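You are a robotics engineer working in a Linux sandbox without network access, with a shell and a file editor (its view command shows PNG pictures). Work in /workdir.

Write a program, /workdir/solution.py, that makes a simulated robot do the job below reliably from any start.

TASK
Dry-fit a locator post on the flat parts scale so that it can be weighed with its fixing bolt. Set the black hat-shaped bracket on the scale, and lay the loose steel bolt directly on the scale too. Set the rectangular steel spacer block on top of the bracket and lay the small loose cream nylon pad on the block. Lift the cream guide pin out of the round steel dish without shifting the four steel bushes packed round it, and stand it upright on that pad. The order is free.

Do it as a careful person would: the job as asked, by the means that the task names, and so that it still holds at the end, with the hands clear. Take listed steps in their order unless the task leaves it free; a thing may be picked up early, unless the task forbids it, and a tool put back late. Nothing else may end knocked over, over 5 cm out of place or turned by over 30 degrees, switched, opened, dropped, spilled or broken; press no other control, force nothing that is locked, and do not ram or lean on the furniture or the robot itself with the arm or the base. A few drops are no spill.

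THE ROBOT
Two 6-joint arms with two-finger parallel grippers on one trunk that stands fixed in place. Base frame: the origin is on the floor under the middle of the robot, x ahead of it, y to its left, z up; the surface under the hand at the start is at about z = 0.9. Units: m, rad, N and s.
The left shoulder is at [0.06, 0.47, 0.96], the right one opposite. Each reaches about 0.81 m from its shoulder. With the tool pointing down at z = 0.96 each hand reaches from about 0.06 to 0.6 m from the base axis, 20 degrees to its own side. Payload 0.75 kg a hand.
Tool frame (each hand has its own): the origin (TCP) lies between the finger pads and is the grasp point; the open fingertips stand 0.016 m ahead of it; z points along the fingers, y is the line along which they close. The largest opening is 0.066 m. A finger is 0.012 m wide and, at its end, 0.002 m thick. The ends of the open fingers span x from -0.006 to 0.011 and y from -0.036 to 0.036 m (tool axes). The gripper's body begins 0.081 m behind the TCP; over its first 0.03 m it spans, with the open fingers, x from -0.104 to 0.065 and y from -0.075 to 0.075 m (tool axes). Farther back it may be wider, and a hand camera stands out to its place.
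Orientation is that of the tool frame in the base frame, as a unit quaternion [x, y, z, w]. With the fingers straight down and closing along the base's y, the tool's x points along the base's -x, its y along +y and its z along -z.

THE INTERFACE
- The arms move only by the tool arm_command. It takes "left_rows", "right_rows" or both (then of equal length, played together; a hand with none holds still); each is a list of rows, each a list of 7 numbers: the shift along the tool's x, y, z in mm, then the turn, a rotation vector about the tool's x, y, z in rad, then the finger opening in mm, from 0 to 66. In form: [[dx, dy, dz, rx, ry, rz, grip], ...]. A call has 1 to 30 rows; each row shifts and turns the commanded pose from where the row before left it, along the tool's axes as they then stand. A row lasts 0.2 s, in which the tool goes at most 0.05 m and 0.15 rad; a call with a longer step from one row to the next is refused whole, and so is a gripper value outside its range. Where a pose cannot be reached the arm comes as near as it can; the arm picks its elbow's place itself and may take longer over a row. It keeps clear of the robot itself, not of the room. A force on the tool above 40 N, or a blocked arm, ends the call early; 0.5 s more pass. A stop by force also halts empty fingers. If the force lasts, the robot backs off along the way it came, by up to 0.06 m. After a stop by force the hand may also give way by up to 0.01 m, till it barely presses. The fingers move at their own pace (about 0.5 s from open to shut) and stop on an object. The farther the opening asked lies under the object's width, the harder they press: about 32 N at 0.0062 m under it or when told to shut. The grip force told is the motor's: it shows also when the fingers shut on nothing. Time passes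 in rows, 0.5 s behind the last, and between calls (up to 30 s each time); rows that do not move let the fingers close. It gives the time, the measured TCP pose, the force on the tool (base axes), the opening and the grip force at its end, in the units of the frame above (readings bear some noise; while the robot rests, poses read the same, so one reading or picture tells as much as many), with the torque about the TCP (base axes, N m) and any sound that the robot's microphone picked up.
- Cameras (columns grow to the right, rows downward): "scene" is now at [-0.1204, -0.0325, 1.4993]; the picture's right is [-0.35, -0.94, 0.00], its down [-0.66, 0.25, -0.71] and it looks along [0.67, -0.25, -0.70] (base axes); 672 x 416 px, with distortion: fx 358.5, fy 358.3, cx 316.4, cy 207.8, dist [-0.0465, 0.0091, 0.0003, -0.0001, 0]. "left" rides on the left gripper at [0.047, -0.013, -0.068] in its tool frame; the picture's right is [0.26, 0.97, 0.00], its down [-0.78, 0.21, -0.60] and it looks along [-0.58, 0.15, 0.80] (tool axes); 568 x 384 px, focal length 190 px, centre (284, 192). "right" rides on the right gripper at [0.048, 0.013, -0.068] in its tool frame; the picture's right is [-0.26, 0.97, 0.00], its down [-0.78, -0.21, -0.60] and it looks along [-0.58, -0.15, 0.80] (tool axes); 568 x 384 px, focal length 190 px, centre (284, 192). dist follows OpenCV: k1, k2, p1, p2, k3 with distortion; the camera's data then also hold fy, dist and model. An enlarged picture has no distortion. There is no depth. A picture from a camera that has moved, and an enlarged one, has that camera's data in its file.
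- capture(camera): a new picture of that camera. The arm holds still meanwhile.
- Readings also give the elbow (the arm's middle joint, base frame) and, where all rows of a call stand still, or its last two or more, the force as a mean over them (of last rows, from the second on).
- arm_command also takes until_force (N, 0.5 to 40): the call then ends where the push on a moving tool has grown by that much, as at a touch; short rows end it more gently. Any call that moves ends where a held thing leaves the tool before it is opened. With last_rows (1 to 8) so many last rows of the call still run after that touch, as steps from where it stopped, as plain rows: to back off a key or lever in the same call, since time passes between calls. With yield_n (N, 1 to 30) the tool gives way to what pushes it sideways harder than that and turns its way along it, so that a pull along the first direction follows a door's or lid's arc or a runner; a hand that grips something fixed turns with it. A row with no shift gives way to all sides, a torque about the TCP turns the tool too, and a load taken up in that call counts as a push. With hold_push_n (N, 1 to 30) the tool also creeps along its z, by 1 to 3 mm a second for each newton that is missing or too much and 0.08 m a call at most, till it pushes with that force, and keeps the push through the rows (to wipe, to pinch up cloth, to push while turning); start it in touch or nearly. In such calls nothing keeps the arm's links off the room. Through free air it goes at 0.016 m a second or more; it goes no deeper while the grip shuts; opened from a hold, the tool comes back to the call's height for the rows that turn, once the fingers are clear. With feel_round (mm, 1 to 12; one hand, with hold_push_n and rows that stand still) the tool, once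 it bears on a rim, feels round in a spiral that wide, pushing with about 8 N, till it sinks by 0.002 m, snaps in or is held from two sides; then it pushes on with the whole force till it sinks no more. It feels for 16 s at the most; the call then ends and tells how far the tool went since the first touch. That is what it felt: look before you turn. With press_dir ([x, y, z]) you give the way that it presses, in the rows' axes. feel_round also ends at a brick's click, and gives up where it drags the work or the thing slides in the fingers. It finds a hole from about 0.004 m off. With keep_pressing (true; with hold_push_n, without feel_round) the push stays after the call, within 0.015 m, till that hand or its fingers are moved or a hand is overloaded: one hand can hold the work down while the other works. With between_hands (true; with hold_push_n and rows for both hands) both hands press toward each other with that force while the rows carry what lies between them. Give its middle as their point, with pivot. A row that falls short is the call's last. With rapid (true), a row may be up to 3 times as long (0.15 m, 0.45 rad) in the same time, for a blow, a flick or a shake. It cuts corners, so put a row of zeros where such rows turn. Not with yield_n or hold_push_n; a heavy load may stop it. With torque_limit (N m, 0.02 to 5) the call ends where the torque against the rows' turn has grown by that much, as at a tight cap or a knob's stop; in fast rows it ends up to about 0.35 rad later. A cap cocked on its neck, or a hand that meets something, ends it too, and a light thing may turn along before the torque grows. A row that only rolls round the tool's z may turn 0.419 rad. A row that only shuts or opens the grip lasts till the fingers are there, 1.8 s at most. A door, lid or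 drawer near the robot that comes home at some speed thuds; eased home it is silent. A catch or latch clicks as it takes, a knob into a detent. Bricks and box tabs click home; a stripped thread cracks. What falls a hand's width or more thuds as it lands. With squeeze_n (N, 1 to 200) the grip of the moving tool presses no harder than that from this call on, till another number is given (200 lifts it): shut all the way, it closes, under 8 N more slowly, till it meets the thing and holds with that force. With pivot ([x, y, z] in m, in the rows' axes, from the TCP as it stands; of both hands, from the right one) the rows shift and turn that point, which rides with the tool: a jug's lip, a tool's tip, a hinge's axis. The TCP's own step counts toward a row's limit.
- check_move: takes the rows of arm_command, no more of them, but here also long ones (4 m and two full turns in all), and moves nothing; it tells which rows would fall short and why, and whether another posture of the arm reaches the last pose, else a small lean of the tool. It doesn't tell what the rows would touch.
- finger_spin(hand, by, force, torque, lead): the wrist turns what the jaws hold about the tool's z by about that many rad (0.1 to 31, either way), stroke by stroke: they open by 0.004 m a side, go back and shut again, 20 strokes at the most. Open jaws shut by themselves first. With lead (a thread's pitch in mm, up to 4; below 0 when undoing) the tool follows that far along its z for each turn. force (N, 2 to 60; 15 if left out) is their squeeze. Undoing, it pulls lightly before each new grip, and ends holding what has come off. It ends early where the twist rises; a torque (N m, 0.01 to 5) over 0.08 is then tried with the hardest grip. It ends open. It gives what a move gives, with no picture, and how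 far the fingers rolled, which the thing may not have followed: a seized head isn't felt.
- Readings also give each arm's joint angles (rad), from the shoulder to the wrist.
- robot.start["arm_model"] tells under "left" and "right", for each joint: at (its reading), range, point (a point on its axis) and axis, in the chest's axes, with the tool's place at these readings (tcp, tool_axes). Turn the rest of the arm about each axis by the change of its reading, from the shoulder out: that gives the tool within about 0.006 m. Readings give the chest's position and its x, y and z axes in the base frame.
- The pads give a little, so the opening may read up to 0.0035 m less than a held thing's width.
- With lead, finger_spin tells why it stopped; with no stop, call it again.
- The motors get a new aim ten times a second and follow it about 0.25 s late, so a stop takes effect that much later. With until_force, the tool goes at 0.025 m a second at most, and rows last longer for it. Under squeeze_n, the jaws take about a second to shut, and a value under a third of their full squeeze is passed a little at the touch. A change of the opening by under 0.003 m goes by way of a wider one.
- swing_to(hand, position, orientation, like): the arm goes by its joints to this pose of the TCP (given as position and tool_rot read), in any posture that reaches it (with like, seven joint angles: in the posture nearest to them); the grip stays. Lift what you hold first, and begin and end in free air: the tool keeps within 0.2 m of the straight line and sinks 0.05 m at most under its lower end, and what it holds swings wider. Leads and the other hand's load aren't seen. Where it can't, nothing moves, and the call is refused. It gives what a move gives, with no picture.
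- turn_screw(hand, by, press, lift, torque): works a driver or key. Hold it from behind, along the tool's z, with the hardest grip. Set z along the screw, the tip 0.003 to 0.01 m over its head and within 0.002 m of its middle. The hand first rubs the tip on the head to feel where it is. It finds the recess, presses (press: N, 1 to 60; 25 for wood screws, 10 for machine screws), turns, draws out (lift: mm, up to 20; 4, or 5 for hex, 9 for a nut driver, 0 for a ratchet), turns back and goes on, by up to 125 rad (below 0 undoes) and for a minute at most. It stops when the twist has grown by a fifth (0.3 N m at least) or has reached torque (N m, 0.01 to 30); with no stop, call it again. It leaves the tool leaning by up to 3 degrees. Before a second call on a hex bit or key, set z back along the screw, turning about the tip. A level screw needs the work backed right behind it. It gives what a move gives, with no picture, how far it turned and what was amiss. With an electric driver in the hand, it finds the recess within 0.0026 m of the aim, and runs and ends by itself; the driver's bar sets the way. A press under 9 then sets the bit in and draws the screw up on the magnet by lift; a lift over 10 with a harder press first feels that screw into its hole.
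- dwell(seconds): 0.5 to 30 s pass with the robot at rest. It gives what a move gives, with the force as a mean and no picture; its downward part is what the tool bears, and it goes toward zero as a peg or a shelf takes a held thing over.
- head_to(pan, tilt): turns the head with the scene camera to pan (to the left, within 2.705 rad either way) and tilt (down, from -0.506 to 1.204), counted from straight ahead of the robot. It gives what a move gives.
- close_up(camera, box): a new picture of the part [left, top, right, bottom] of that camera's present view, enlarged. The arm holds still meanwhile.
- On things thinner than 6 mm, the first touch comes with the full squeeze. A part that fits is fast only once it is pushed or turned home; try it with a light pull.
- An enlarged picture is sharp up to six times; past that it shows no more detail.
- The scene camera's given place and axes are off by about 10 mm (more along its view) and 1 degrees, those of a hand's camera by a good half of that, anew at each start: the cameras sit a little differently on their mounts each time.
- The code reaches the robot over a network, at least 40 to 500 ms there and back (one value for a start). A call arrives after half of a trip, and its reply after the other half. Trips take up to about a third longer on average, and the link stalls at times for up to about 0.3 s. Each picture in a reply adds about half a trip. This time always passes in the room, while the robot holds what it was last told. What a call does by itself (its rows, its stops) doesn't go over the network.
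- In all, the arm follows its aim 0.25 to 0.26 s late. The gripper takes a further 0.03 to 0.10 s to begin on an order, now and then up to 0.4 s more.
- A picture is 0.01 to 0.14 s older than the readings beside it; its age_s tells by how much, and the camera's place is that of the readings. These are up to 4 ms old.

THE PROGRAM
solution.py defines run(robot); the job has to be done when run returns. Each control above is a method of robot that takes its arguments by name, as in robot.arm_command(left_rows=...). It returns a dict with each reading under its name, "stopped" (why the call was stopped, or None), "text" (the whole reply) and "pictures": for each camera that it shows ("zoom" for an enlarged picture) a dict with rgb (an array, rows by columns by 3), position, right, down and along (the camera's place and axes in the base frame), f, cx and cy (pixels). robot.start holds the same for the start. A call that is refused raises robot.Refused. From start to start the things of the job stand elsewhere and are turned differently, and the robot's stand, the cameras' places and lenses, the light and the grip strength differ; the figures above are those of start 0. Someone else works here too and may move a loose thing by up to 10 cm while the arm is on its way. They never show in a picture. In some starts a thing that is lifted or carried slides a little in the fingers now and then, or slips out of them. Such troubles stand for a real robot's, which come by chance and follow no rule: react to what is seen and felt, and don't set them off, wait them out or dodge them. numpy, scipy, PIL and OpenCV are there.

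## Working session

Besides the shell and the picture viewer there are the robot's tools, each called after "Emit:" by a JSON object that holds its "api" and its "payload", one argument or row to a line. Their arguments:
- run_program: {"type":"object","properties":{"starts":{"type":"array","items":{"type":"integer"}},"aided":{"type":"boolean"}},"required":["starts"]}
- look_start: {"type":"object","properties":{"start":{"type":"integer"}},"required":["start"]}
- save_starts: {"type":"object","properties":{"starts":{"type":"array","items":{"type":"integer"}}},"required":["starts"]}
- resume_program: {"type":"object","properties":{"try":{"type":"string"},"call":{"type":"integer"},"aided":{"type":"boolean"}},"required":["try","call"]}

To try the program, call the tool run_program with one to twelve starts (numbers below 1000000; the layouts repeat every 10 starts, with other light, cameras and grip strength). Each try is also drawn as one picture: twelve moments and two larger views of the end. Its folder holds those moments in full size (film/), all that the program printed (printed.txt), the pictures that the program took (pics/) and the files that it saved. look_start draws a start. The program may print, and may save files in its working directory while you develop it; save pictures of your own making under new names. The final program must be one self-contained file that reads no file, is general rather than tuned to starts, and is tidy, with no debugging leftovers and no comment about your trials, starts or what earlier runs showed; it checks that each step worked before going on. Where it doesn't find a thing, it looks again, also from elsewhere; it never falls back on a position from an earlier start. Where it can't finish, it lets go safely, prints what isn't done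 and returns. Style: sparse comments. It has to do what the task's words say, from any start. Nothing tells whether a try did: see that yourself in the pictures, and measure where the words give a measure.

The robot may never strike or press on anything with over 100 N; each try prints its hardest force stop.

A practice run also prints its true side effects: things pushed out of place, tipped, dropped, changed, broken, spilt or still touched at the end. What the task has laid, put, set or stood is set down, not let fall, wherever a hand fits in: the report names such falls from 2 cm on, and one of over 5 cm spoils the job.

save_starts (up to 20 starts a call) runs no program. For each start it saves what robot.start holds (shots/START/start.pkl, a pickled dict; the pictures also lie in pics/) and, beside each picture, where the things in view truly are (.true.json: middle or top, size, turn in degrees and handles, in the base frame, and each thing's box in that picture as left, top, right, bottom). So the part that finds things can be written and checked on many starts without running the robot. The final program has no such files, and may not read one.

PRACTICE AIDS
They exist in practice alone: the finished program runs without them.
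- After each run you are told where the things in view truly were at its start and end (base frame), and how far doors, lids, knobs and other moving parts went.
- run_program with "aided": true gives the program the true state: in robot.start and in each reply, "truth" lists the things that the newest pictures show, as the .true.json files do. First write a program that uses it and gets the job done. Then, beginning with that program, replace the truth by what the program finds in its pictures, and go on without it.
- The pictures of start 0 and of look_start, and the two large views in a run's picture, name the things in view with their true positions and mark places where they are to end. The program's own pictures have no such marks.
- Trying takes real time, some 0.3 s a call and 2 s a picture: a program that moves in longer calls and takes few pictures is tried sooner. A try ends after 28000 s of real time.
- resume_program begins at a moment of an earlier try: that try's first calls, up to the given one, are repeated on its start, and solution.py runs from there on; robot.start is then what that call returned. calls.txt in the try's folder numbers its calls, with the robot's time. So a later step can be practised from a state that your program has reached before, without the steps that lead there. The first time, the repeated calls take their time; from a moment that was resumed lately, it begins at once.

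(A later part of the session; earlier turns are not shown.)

```bash
cd /workdir; grep -v "see head" runs/011_start1/trace.txt | cut -c1-230 | sed -n '30,66p'; echo ....; grep -v "see head" runs/011_start1/trace.txt | cut -c1-200 | grep -E '^\[(11[6-9]|12[0-9]|13[0-9]|14[0-2]|157)\]'
```

```text
[39] plan bolt left cost 1.9 (0.2) w 0.0096 [ 376.8 -127.6  916.3] pitch 46 yaw -29 -> [452.2  47.8 934.1] pitch 46 yaw -0
[41] drive right 590mm miss [ 1.3 -1.5 -0.4] q [  6.8   1.8   0.9 -11.6  -6.6  11.3] F [ 3.6 -2.2  7.3]
[42] drive left 356mm miss [-2.3 -1.2 -0. ] q [-6.3 -2.7  3.8  2.4 -1.3 -3.6] F [ 3.3 -3.1  1.2]
[43] eye True [96.4 96.1] [ 1.3  4.1 -1.1 -0.2  3.4 -6.3]
[43] see left  post 0.75 scale 0.91 dish 0.79 pad 0.80[-3.9 -4.5 -0. ] block 0.66[-3.2 -2.  -0. ] bolt 0.52[-3.  -2.3 -0.4] bracket 0.77[-1.3 -2.9 -0. ] | tool moved [-2.  -3.3  2.6][-0.7 -0.3 -0.4]
[44] drive left 34mm miss [ 0.4  0.2 -2.2] q [ 1.3 -2.8 12.7 -1.4 -8.6 -0.4] F [ 15.6 -18.1  11.8]
[45] see left  scale 0.91 dish 0.90 pad 0.70[-3.3 -5.3 -0. ] block 0.79[-2.7 -2.6 -0.1] bolt 0.63[-2.5 -3.  -0.4] bracket 0.88[-0.6 -3.5 -0.1] | tool moved [-1.6 -1.5 -1.3][ 0.1 -0.2  0.1]
[46] drive left 241mm miss [1.2 2.7 4.8] q [ 3.6 -9.4 -0.  -6.5  9.   2.6] F [-5.7 15.9 -5. ]
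[47] fingers (np.float64(0.031599999999999996),) 0.032 0.2
[48] see left  post 0.84 scale 0.87 block 0.72[-2.4 -2.9 -0.1] bolt 0.77[-2.5 -2.9 -0.4] bracket 0.89[-0.4 -3.6  0. ] | tool moved [-0.9 -1.1 -0.9][-0.2  0.1 -0.3]
[49] drive left 57mm miss [ 0.1 -0.3 -2. ] q [ 0.7  1.2  4.7  0.7 -7.7  1.9] F [  4.5 -13.4   1.3]
[50] see left  post 0.84 scale 1.00 block 0.71[-2.4 -2.7 -0.1] bolt 0.79[-2.4 -3.1 -0.4] bracket 0.85[-0.6 -3.4  0.1] | tool moved [-0.3 -0.4  0. ][-0.1  0.1  0. ]
[51] drive left 21mm miss [0.4 0.4 0.6] q [ 1.2 -1.4  0.4 -2.   0.3  4.1] F [ 0.4 -3.6 -0.9]
[52] see left  post 0.87 scale 1.00 block 0.88[-2.4 -2.8 -0. ] bolt 0.74[-1.9 -3.2 -0.6] bracket 0.93[-0.5 -3.4  0.1] | tool moved [-0.2 -0.1 -0.1][-0.  0. -0.]
[53] fingers (0.0,) 0.008 32.9
[54] TROUBLE the left arm stopped: stopped in row 16 (left hand): the held thing left the tool; the commanded pose is now the measured one
[54] drive left 40mm miss [ 0.  -1.2 -0.7] q [ -0.6  11.  -20.3  -5.7  12.1   5.4] F [-0.4  1.7 -0.4]
[57] fingers (0.0,) 0.0 25.4
[59] drive left 618mm miss [-1.8 -0.2 -0.8] q [-3.9 -8.9  8.8  1.1 -3.8 -0.1] F [-2.4 -0.8 -1. ]
[69] fingers (0.022,) 0.022 0.1
[69] plan bolt right cost 3.0 (0.4) w 0.0096 [ 375.6 -124.7  916.2] pitch 46 yaw -21 -> [454.2  46.6 934.1] pitch 46 yaw -1
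[69] plan bolt left cost 2.3 (0.7) w 0.0096 [ 375.6 -124.7  916.2] pitch 46 yaw -21 -> [454.2  46.6 934.1] pitch 46 yaw -1
[70] drive left 601mm miss [-0.1 -1.1 -1.4] q [ -0.4   7.9 -11.3  -3.1   4.4  -2.3] F [ 2.5 -9.8  0. ]
[71] fingers (np.float64(0.031599999999999996),) 0.032 0.0
[72] see left  post 0.86 scale 0.92 dish 0.79 pad 0.98[-3.  -5.7 -0. ] block 0.74[-2.7 -3.1 -0.1] bracket 0.81[-0.5 -3.7  0.1] bolt 0.82[-2.3 -3.3 -0.5] | tool moved [ 0.2 -0.3 -0.5][ 0. -0. -0.]
[73] drive left 51mm miss [0.7 1.  1.9] q [ 1.8 -7.3  8.2  0.6 -4.  -1.4] F [ 0.8  0.  -0.6]
[74] see left  post 0.86 scale 1.00 pad 0.96[-3.1 -5.6 -0.1] block 0.65[-2.8 -3.1 -0. ] bracket 0.81[-0.6 -3.6  0.2] bolt 0.78[-2.3 -3.5 -0.6] | tool moved [-0.1 -0.1  0.1][-0.1  0.1 -0. ]
[75] drive left 3mm miss [-0.1  2.7  0.3] q [  1.6 -11.8  20.1   0.2  -4.2  -3.5] F [-5.  16.3 -4.2]
[76] drive left 3mm miss [-0.4  0.8 -3.2] q [ 0.5  3.5  0.6 -4.9  2.9  5.7] F [-3.7 13.3 -3.5]
[77] drive left 3mm miss [ 0.3 -0.4 -3. ] q [ 0.7  3.4  3.7  1.4 -7.2 -9.8] F [  6.7 -20.7   2.1]
[78] drive left 3mm miss [-0.2 -0.2  1.8] q [ 0.3  0.4 -7.8 -5.8  5.7  4.2] F [ 2.4 -8.   0.4]
[79] drive left 24mm miss [0.  0.1 1.5] q [ 0.2 -0.9 -3.7 -2.6  4.2  8.4] F [-4.2  7.6 -1.6]
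[80] see left  post 0.87 scale 1.00 pad 0.88[-3.1 -5.5 -0.1] block 0.85[-2.9 -3.  -0. ] bolt 0.78[-1.9 -3.4 -0.7] | tool moved [-0.4 -0.1  0.2][-0.1 -0.1 -0. ]
[81] drive left 3mm miss [ 0.  -1.3 -0.2] q [-1.9  4.3 -4.2  8.  -2.2 -4.8] F [ 1.3 -5.1  0.2]
[82] fingers (0.0,) 0.008 32.6
[83] drive left 40mm miss [-0.   0.8 -4.7] q [ 1.4  3.9  3.6 -5.4  0.6  3.9] F [-1.2  2.2 -2.4]
[84] see left  scale 0.97 dish 0.80 block 0.75[-2.8 -3.1 -0. ] bracket 0.81[-0.7 -3.6  0.2] bolt 0.83[-0.1 -3.6 -1.3] inhand[-0.5  0.1  2.3][0.2 0.  0.3] | tool moved [ 0.4  0.2 -0.3][-0.  -0.  -0.1]
....
[116] fingers (0.0612,) 0.0616 0.1
[117] drive right 53mm miss [-0.2  0.1 -3.5] q [ 0.5  4.9  0.9 -1.   1.1 -0.5] F [5.4 4.7 0. ]
[118] see right  scale 0.88 dish 0.56 bracket 0.89[-0.9 -3.6  0.2] bolt 0.81[-0.5 -3.5 -0.6] block 0.84[-0.8 -4.3  0.4] | tool moved [-0.1 -0.5  0.1][-0.1 -0.1  0.1]
[118] plan pad right cost 4.0 (4.0) w 0.06 [ 693.2 -170.5  916.3] pitch 51 yaw -14 -> [489.1 -17.1 972.9] pitch 51 yaw 89
[120] drive right 224mm miss [-1.9  1.9 -1.7] q [ 2.4 -1.6  4.5  8.   0.6  0.8] F [ 2.   3.1 -3.5]
[121] fingers (0.066,) 0.066 0.0
[122] see right  post 0.73 pad 0.95[-3.  -6.5 -0.1] | tool moved [-0.5  0.   0.2][-0.2  0.  -0. ]
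[123] drive right 51mm miss [ 1.6 -1.3  8.6] q [ -3.   -3.  -19.9   6.9  10.  -13.6] F [-4.  -4.2 -0.9]
[124] see right  post 0.73 pin 0.49[ 279.9 -521.3  -14.1] pad 0.91[-2.7 -6.7 -0. ] | tool moved [-0.2 -0.2  0.2][-0.1  0.1 -0. ]
[124] TROUBLE something holds the right hand up
[126] drive right 631mm miss [0.1 0.9 1.5] q [ 5.4 -3.4 -2.8  0.1 -3.4  6.5] F [2.2 2.3 4. ]
[131] plan pad right cost 4.0 (4.0) w 0.06 [ 693.4 -171.3  916.3] pitch 51 yaw -14 -> [488.3 -16.9 972.7] pitch 51 yaw 88
[132] drive right 605mm miss [ 0.1 -0.9 -3.7] q [-1.7 -1.5 13.4 -1.5 -7.4  2.6] F [18.9 16.5  2.7]
[133] fingers (0.066,) 0.066 0.1
[134] see right  post 0.74 pad 0.95[-3.  -6.8 -0. ] | tool moved [-0.   0.1 -0.1][-0. -0.  0.]
[135] drive right 47mm miss [ 0.8 -2.7  3.7] q [-1.8 -0.7 -8.9 -4.2 11.5 -1.5] F [9.3 6.7 1. ]
[136] see right  post 0.74 pad 0.95[-2.7 -7.1 -0. ] | tool moved [-0.2 -0.   0.2][-0.   0.1  0. ]
[137] drive right 3mm miss [ 0.1  0.9 -0.3] q [ -1.6  -6.   11.7   5.7 -13.7  -3. ] F [ 4.5  4.3 -0.5]
[138] drive right 1mm miss [ 0.2 -0.2 -4.5] q [-0.3  9.7 -6.4  1.2  3.3 -3.7] F [17.6 13.2 -0.6]
[139] drive right 4mm miss [ 0.8 -0.2 -1.7] q [ -0.3  10.  -14.3   0.4   6.6  -2.8] F [ 3.7  1.6 -0.9]
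[140] drive right 20mm miss [ 1.3  0.4 -1.1] q [ -0.5  11.7 -18.6   1.8   4.2  -8. ] F [20.1 15.1  2.3]
[141] see right  post 1.00 pad 0.92[-2.5 -6.6  0.1] | tool moved [ 0.2  0.1 -0.2][ 0.1  0.1 -0. ]
[142] fingers (0.0,) 0.0588 32.8
[157] see right  scale 0.88 dish 0.62 bracket 0.95[-0.7 -4.1  0.1] bolt 0.74[-0.2 -4.1 -0.5] block 0.90[-1.  -5.4  0.7] pad 0.90[-0.4 -5.6  0.9] | tool moved [-0.1 -0.1  0.2][-0.  -0.1  0. ]
[157] TROUBLE no grip brings the pin to its place
```

View /workdir/runs/011_start1/film.png

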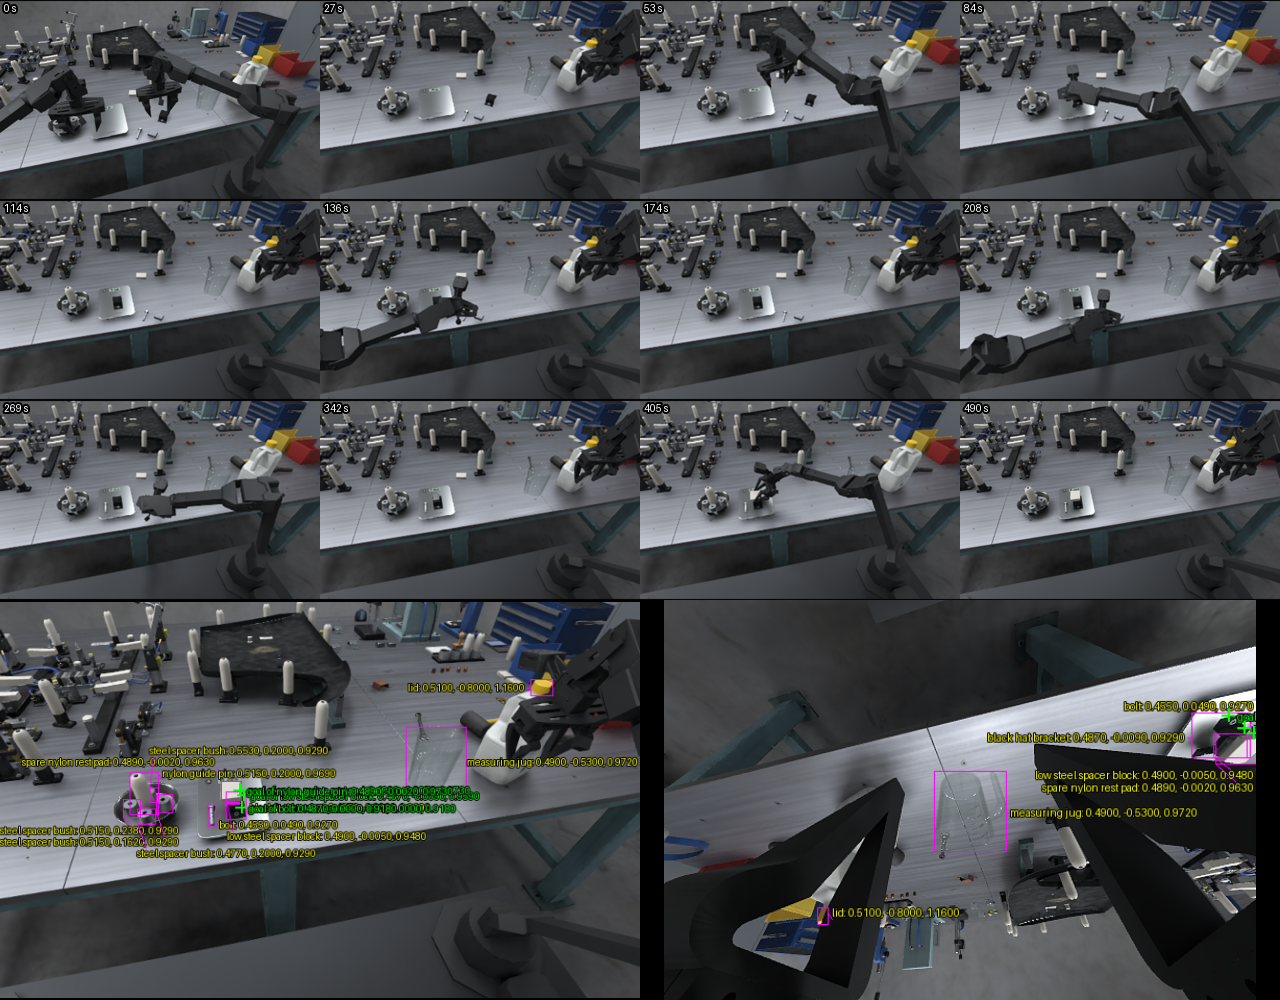

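```bash
cd /workdir; cut -c1-230 runs/011_start1/trace.txt | grep -E '^\[(6|7|8|9|6[0-9])\] see head' | head -50; for r in 011_start1 011_start2 011_start3 011_start6 010_start4; do echo $r; grep "see head" runs/$r/trace.txt | tail -4 | cut -c1-250; done
```

```text
[7] see head 
[7] see head 
[7] see head 
[7] see head  post 0.77
[8] see head  post 0.83
[8] see head  scale 0.94
[8] see head  scale 0.94
[8] see head  dish 0.22
[8] see head  dish 0.13
[8] see head  dish 0.26
[8] see head  dish 0.74
[8] see head  dish 0.75
[8] see head 
[8] see head 
[8] see head 
[8] see head  pin 0.52[ 171.9 -468.7  -14. ]
[9] see head  pin 0.52[ 173.5 -469.5  -14. ]
[9] see head  pin 0.86[ 284.2 -503.8  -14. ]
[60] see head  post 0.89 pin 0.71[ 279.4 -521.1  -14. ] pad 1.00[-3.1 -5.4  0. ]
[60] see head  post 0.89 pin 0.70[ 279.2 -521.1  -14. ] pad 1.00[-3.1 -5.4  0. ]
[60] see head  post 0.88 pin 0.78[ 279.4 -520.9  -12.5] pad 1.00[-3.  -5.5  0. ]
[61] see head  post 0.77 scale 0.97 pad 0.94[-2.8 -5.5 -0. ]
[62] see head  scale 1.00 block 0.80[-2.6 -2.9 -0.1]
[63] see head  scale 1.00 bracket 0.87[-0.4 -3.6  0.1]
[64] see head  scale 0.99 dish 0.82
[67] see head  post 0.84 scale 0.89 dish 0.76 pad 0.92[-2.8 -5.5 -0. ] block 0.66[-2.6 -2.9 -0.1] bracket 0.95[-0.4 -3.6  0.1]
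[67] see head  post 0.65 scale 0.96 dish 0.76 pad 0.89[-2.9 -5.4 -0. ] block 0.71[-2.6 -2.9 -0.1] bracket 0.94[-0.4 -3.5  0.1]
[67] see head  post 0.83 scale 1.00 pin 0.79[ 280.  -521.3  -14. ] pad 0.87[-2.9 -5.5 -0. ] block 0.66[-2.6 -3.  -0.1]
[67] see head  bolt 0.73[-2.4 -4.1 -0.5]
[68] see head  bolt 0.77[-1.9 -3.6 -0.5]
011_start1
[190] see head  scale 0.98 dish 0.90 bracket 0.92[-0.8 -4.1  0.2] bolt 0.66[-0.3 -4.4 -0.3] block 0.96[-1.1 -4.7  0.2] pad 0.93[-0.4 -4.8  0.2]
[190] see head  scale 0.98 dish 0.90 bracket 0.92[-0.8 -4.1  0.2] bolt 0.67[-0.3 -4.3 -0.3] block 0.96[-1.1 -4.7  0.2] pad 0.93[-0.4 -4.8  0.2]
[190] see head  scale 0.98 dish 0.90 bracket 0.92[-0.8 -4.1  0.2] bolt 0.67[-0.5 -4.4 -0.2] block 0.96[-1.1 -4.7  0.2] pad 0.92[-0.4 -4.8  0.2]
[191] see head  scale 0.98 dish 0.82 bolt 0.86[-0.4 -4.4 -0.3]
011_start2
[13] see head  post 0.89 scale 0.99 bracket 0.84[-3.9 -6.  -0. ] pad 0.70[-4.3 -5.8 -0. ] block 0.69[-4.3 -5.7 -0. ] bolt 0.70[-4.2 -6.4 -0.5]
[132] see head  scale 0.99 dish 0.79 bolt 0.75[ 3.2  3.3 -0.1] pad 0.97[3.  3.8 0.1] pin 0.89[3.8 3.8 0.2]
[133] see head  scale 0.99 bracket 0.87[ 4.2  3.6 -0.1] bolt 0.77[ 3.   3.4 -0.1] block 0.86[3.3 3.2 0.3] pad 0.95[3.1 3.9 0.1] pin 0.83[3.9 3.9 0.2]
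[134] see head  scale 0.98 dish 0.94 pad 0.93[3.1 4.  0.1] pin 0.73[4.  4.1 0.2]
011_start3
[18] see head  post 0.80 scale 0.99 bracket 0.87[0.4 5.8 0. ] pad 0.91[-1.   7.1 -0. ] block 0.70[-1.9  5.4  0. ] bolt 0.74[-0.2  1.8 -0.5]
[135] see head  post 0.62 scale 0.98 dish 0.58 bracket 0.96[-1.1  4.6  0.1] bolt 0.84[-1.9  4.8 -0.7] block 0.88[-2.1  4.9  0.4] pad 0.90[-1.8  4.3  0.4] pin 0.86[-2.4  4.   0.5]
[136] see head  post 0.59 scale 0.99 bracket 0.91[-1.2  4.7  0.1] bolt 0.76[-2.   4.8 -0.7] block 0.91[-2.3  5.1  0.4] pad 0.87[-1.9  4.4  0.3] pin 0.86[-2.4  4.1  0.5]
[137] see head  scale 0.98 dish 0.93 bracket 0.94[-1.3  4.6  0.1] pad 0.65[-1.9  4.3  0.3] pin 0.91[-2.5  4.1  0.4]
011_start6
[16] see head  post 0.89 scale 1.00 bracket 0.85[-7.6 14.1  0. ] pad 0.83[-8.6 16.9  0. ] block 0.79[-10.   12.5  -0. ] bolt 0.69[-7.8 13.1 -0.5]
[138] see head  scale 0.96 dish 0.96 bracket 1.00[6.9 1.3 0.1] bolt 0.86[ 6.4  1.1 -0.7] block 0.62[5.5 1.9 0.4] pad 0.85[6.  1.3 0.2] pin 0.87[6.  0.9 0.4]
[139] see head  scale 0.96 bracket 0.90[7.  1.3 0.1] bolt 0.84[ 6.4  1.3 -0.7] block 0.81[5.6 1.9 0.4] pad 0.90[6.  1.2 0.2] pin 0.89[6.1 1.  0.4]
[140] see head  scale 0.96 dish 0.96 bracket 0.83[6.9 1.3 0.1] pad 0.84[6.  1.3 0.2] pin 0.78[6.1 1.1 0.4]
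010_start4
[25] see head  post 0.88 scale 1.00 bracket 0.80[  9.3 -21.4  -0. ] pad 0.82[ 11.2 -21.2  -0. ] block 0.66[  9.8 -18.6  -0. ] bolt 0.59[  7.3 -17.1  -1.3]
[139] see head  scale 0.96 dish 0.59 bolt 1.00[ 0.4 -0.  -0.5] block 0.76[ 0.5 -0.6  0.1] pad 0.98[ 0.3 -0.2  0.1] pin 0.95[ 0.8 -0.7 -0.2]
[140] see head  scale 0.94 bracket 0.76[ 1.4 -0.2 -0.2] bolt 0.84[ 0.3  0.1 -0.4] block 0.96[ 0.5 -0.5  0.1] pad 0.95[ 0.2 -0.1  0.1] pin 0.98[ 0.7 -0.5 -0.3]
[141] see head  scale 0.95 dish 0.93 bracket 0.61[ 1.4 -0.3 -0.2] pad 0.92[ 0.2 -0.2  0. ] pin 0.95[ 0.7 -0.7 -0.3]
```

```bash
cd /workdir && ls && ls runs && wc -l src/*.py && cat dev/build.sh
```

```text
__pycache__
dev
pics
runs
shots
solution.py
src
src_v1
start0
view
002_start4
003_start4
004_start2
004_start3
004_start8
005_start8
006_start8
007_start0
007_start1
007_start13
007_start14
007_start17
007_start19
007_start5
007_start6
008_start0
009_start0
010_start2
010_start4
011_start1
011_start2
011_start3
011_start6
  338 src/a_geometry.py
  270 src/b_vision.py
   54 src/c_filter.py
  147 src/d_arm.py
  215 src/e_world.py
  120 src/f_search.py
  224 src/g_plan.py
  261 src/h_job.py
 1629 total
#!/bin/bash
cd /workdir; if [ "$1" = final ]; then cat src/*.py > solution.py; else cat src/*.py dev/hooks.py > solution.py; fi; python3 -m py_compile solution.py && wc -l solution.py
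```

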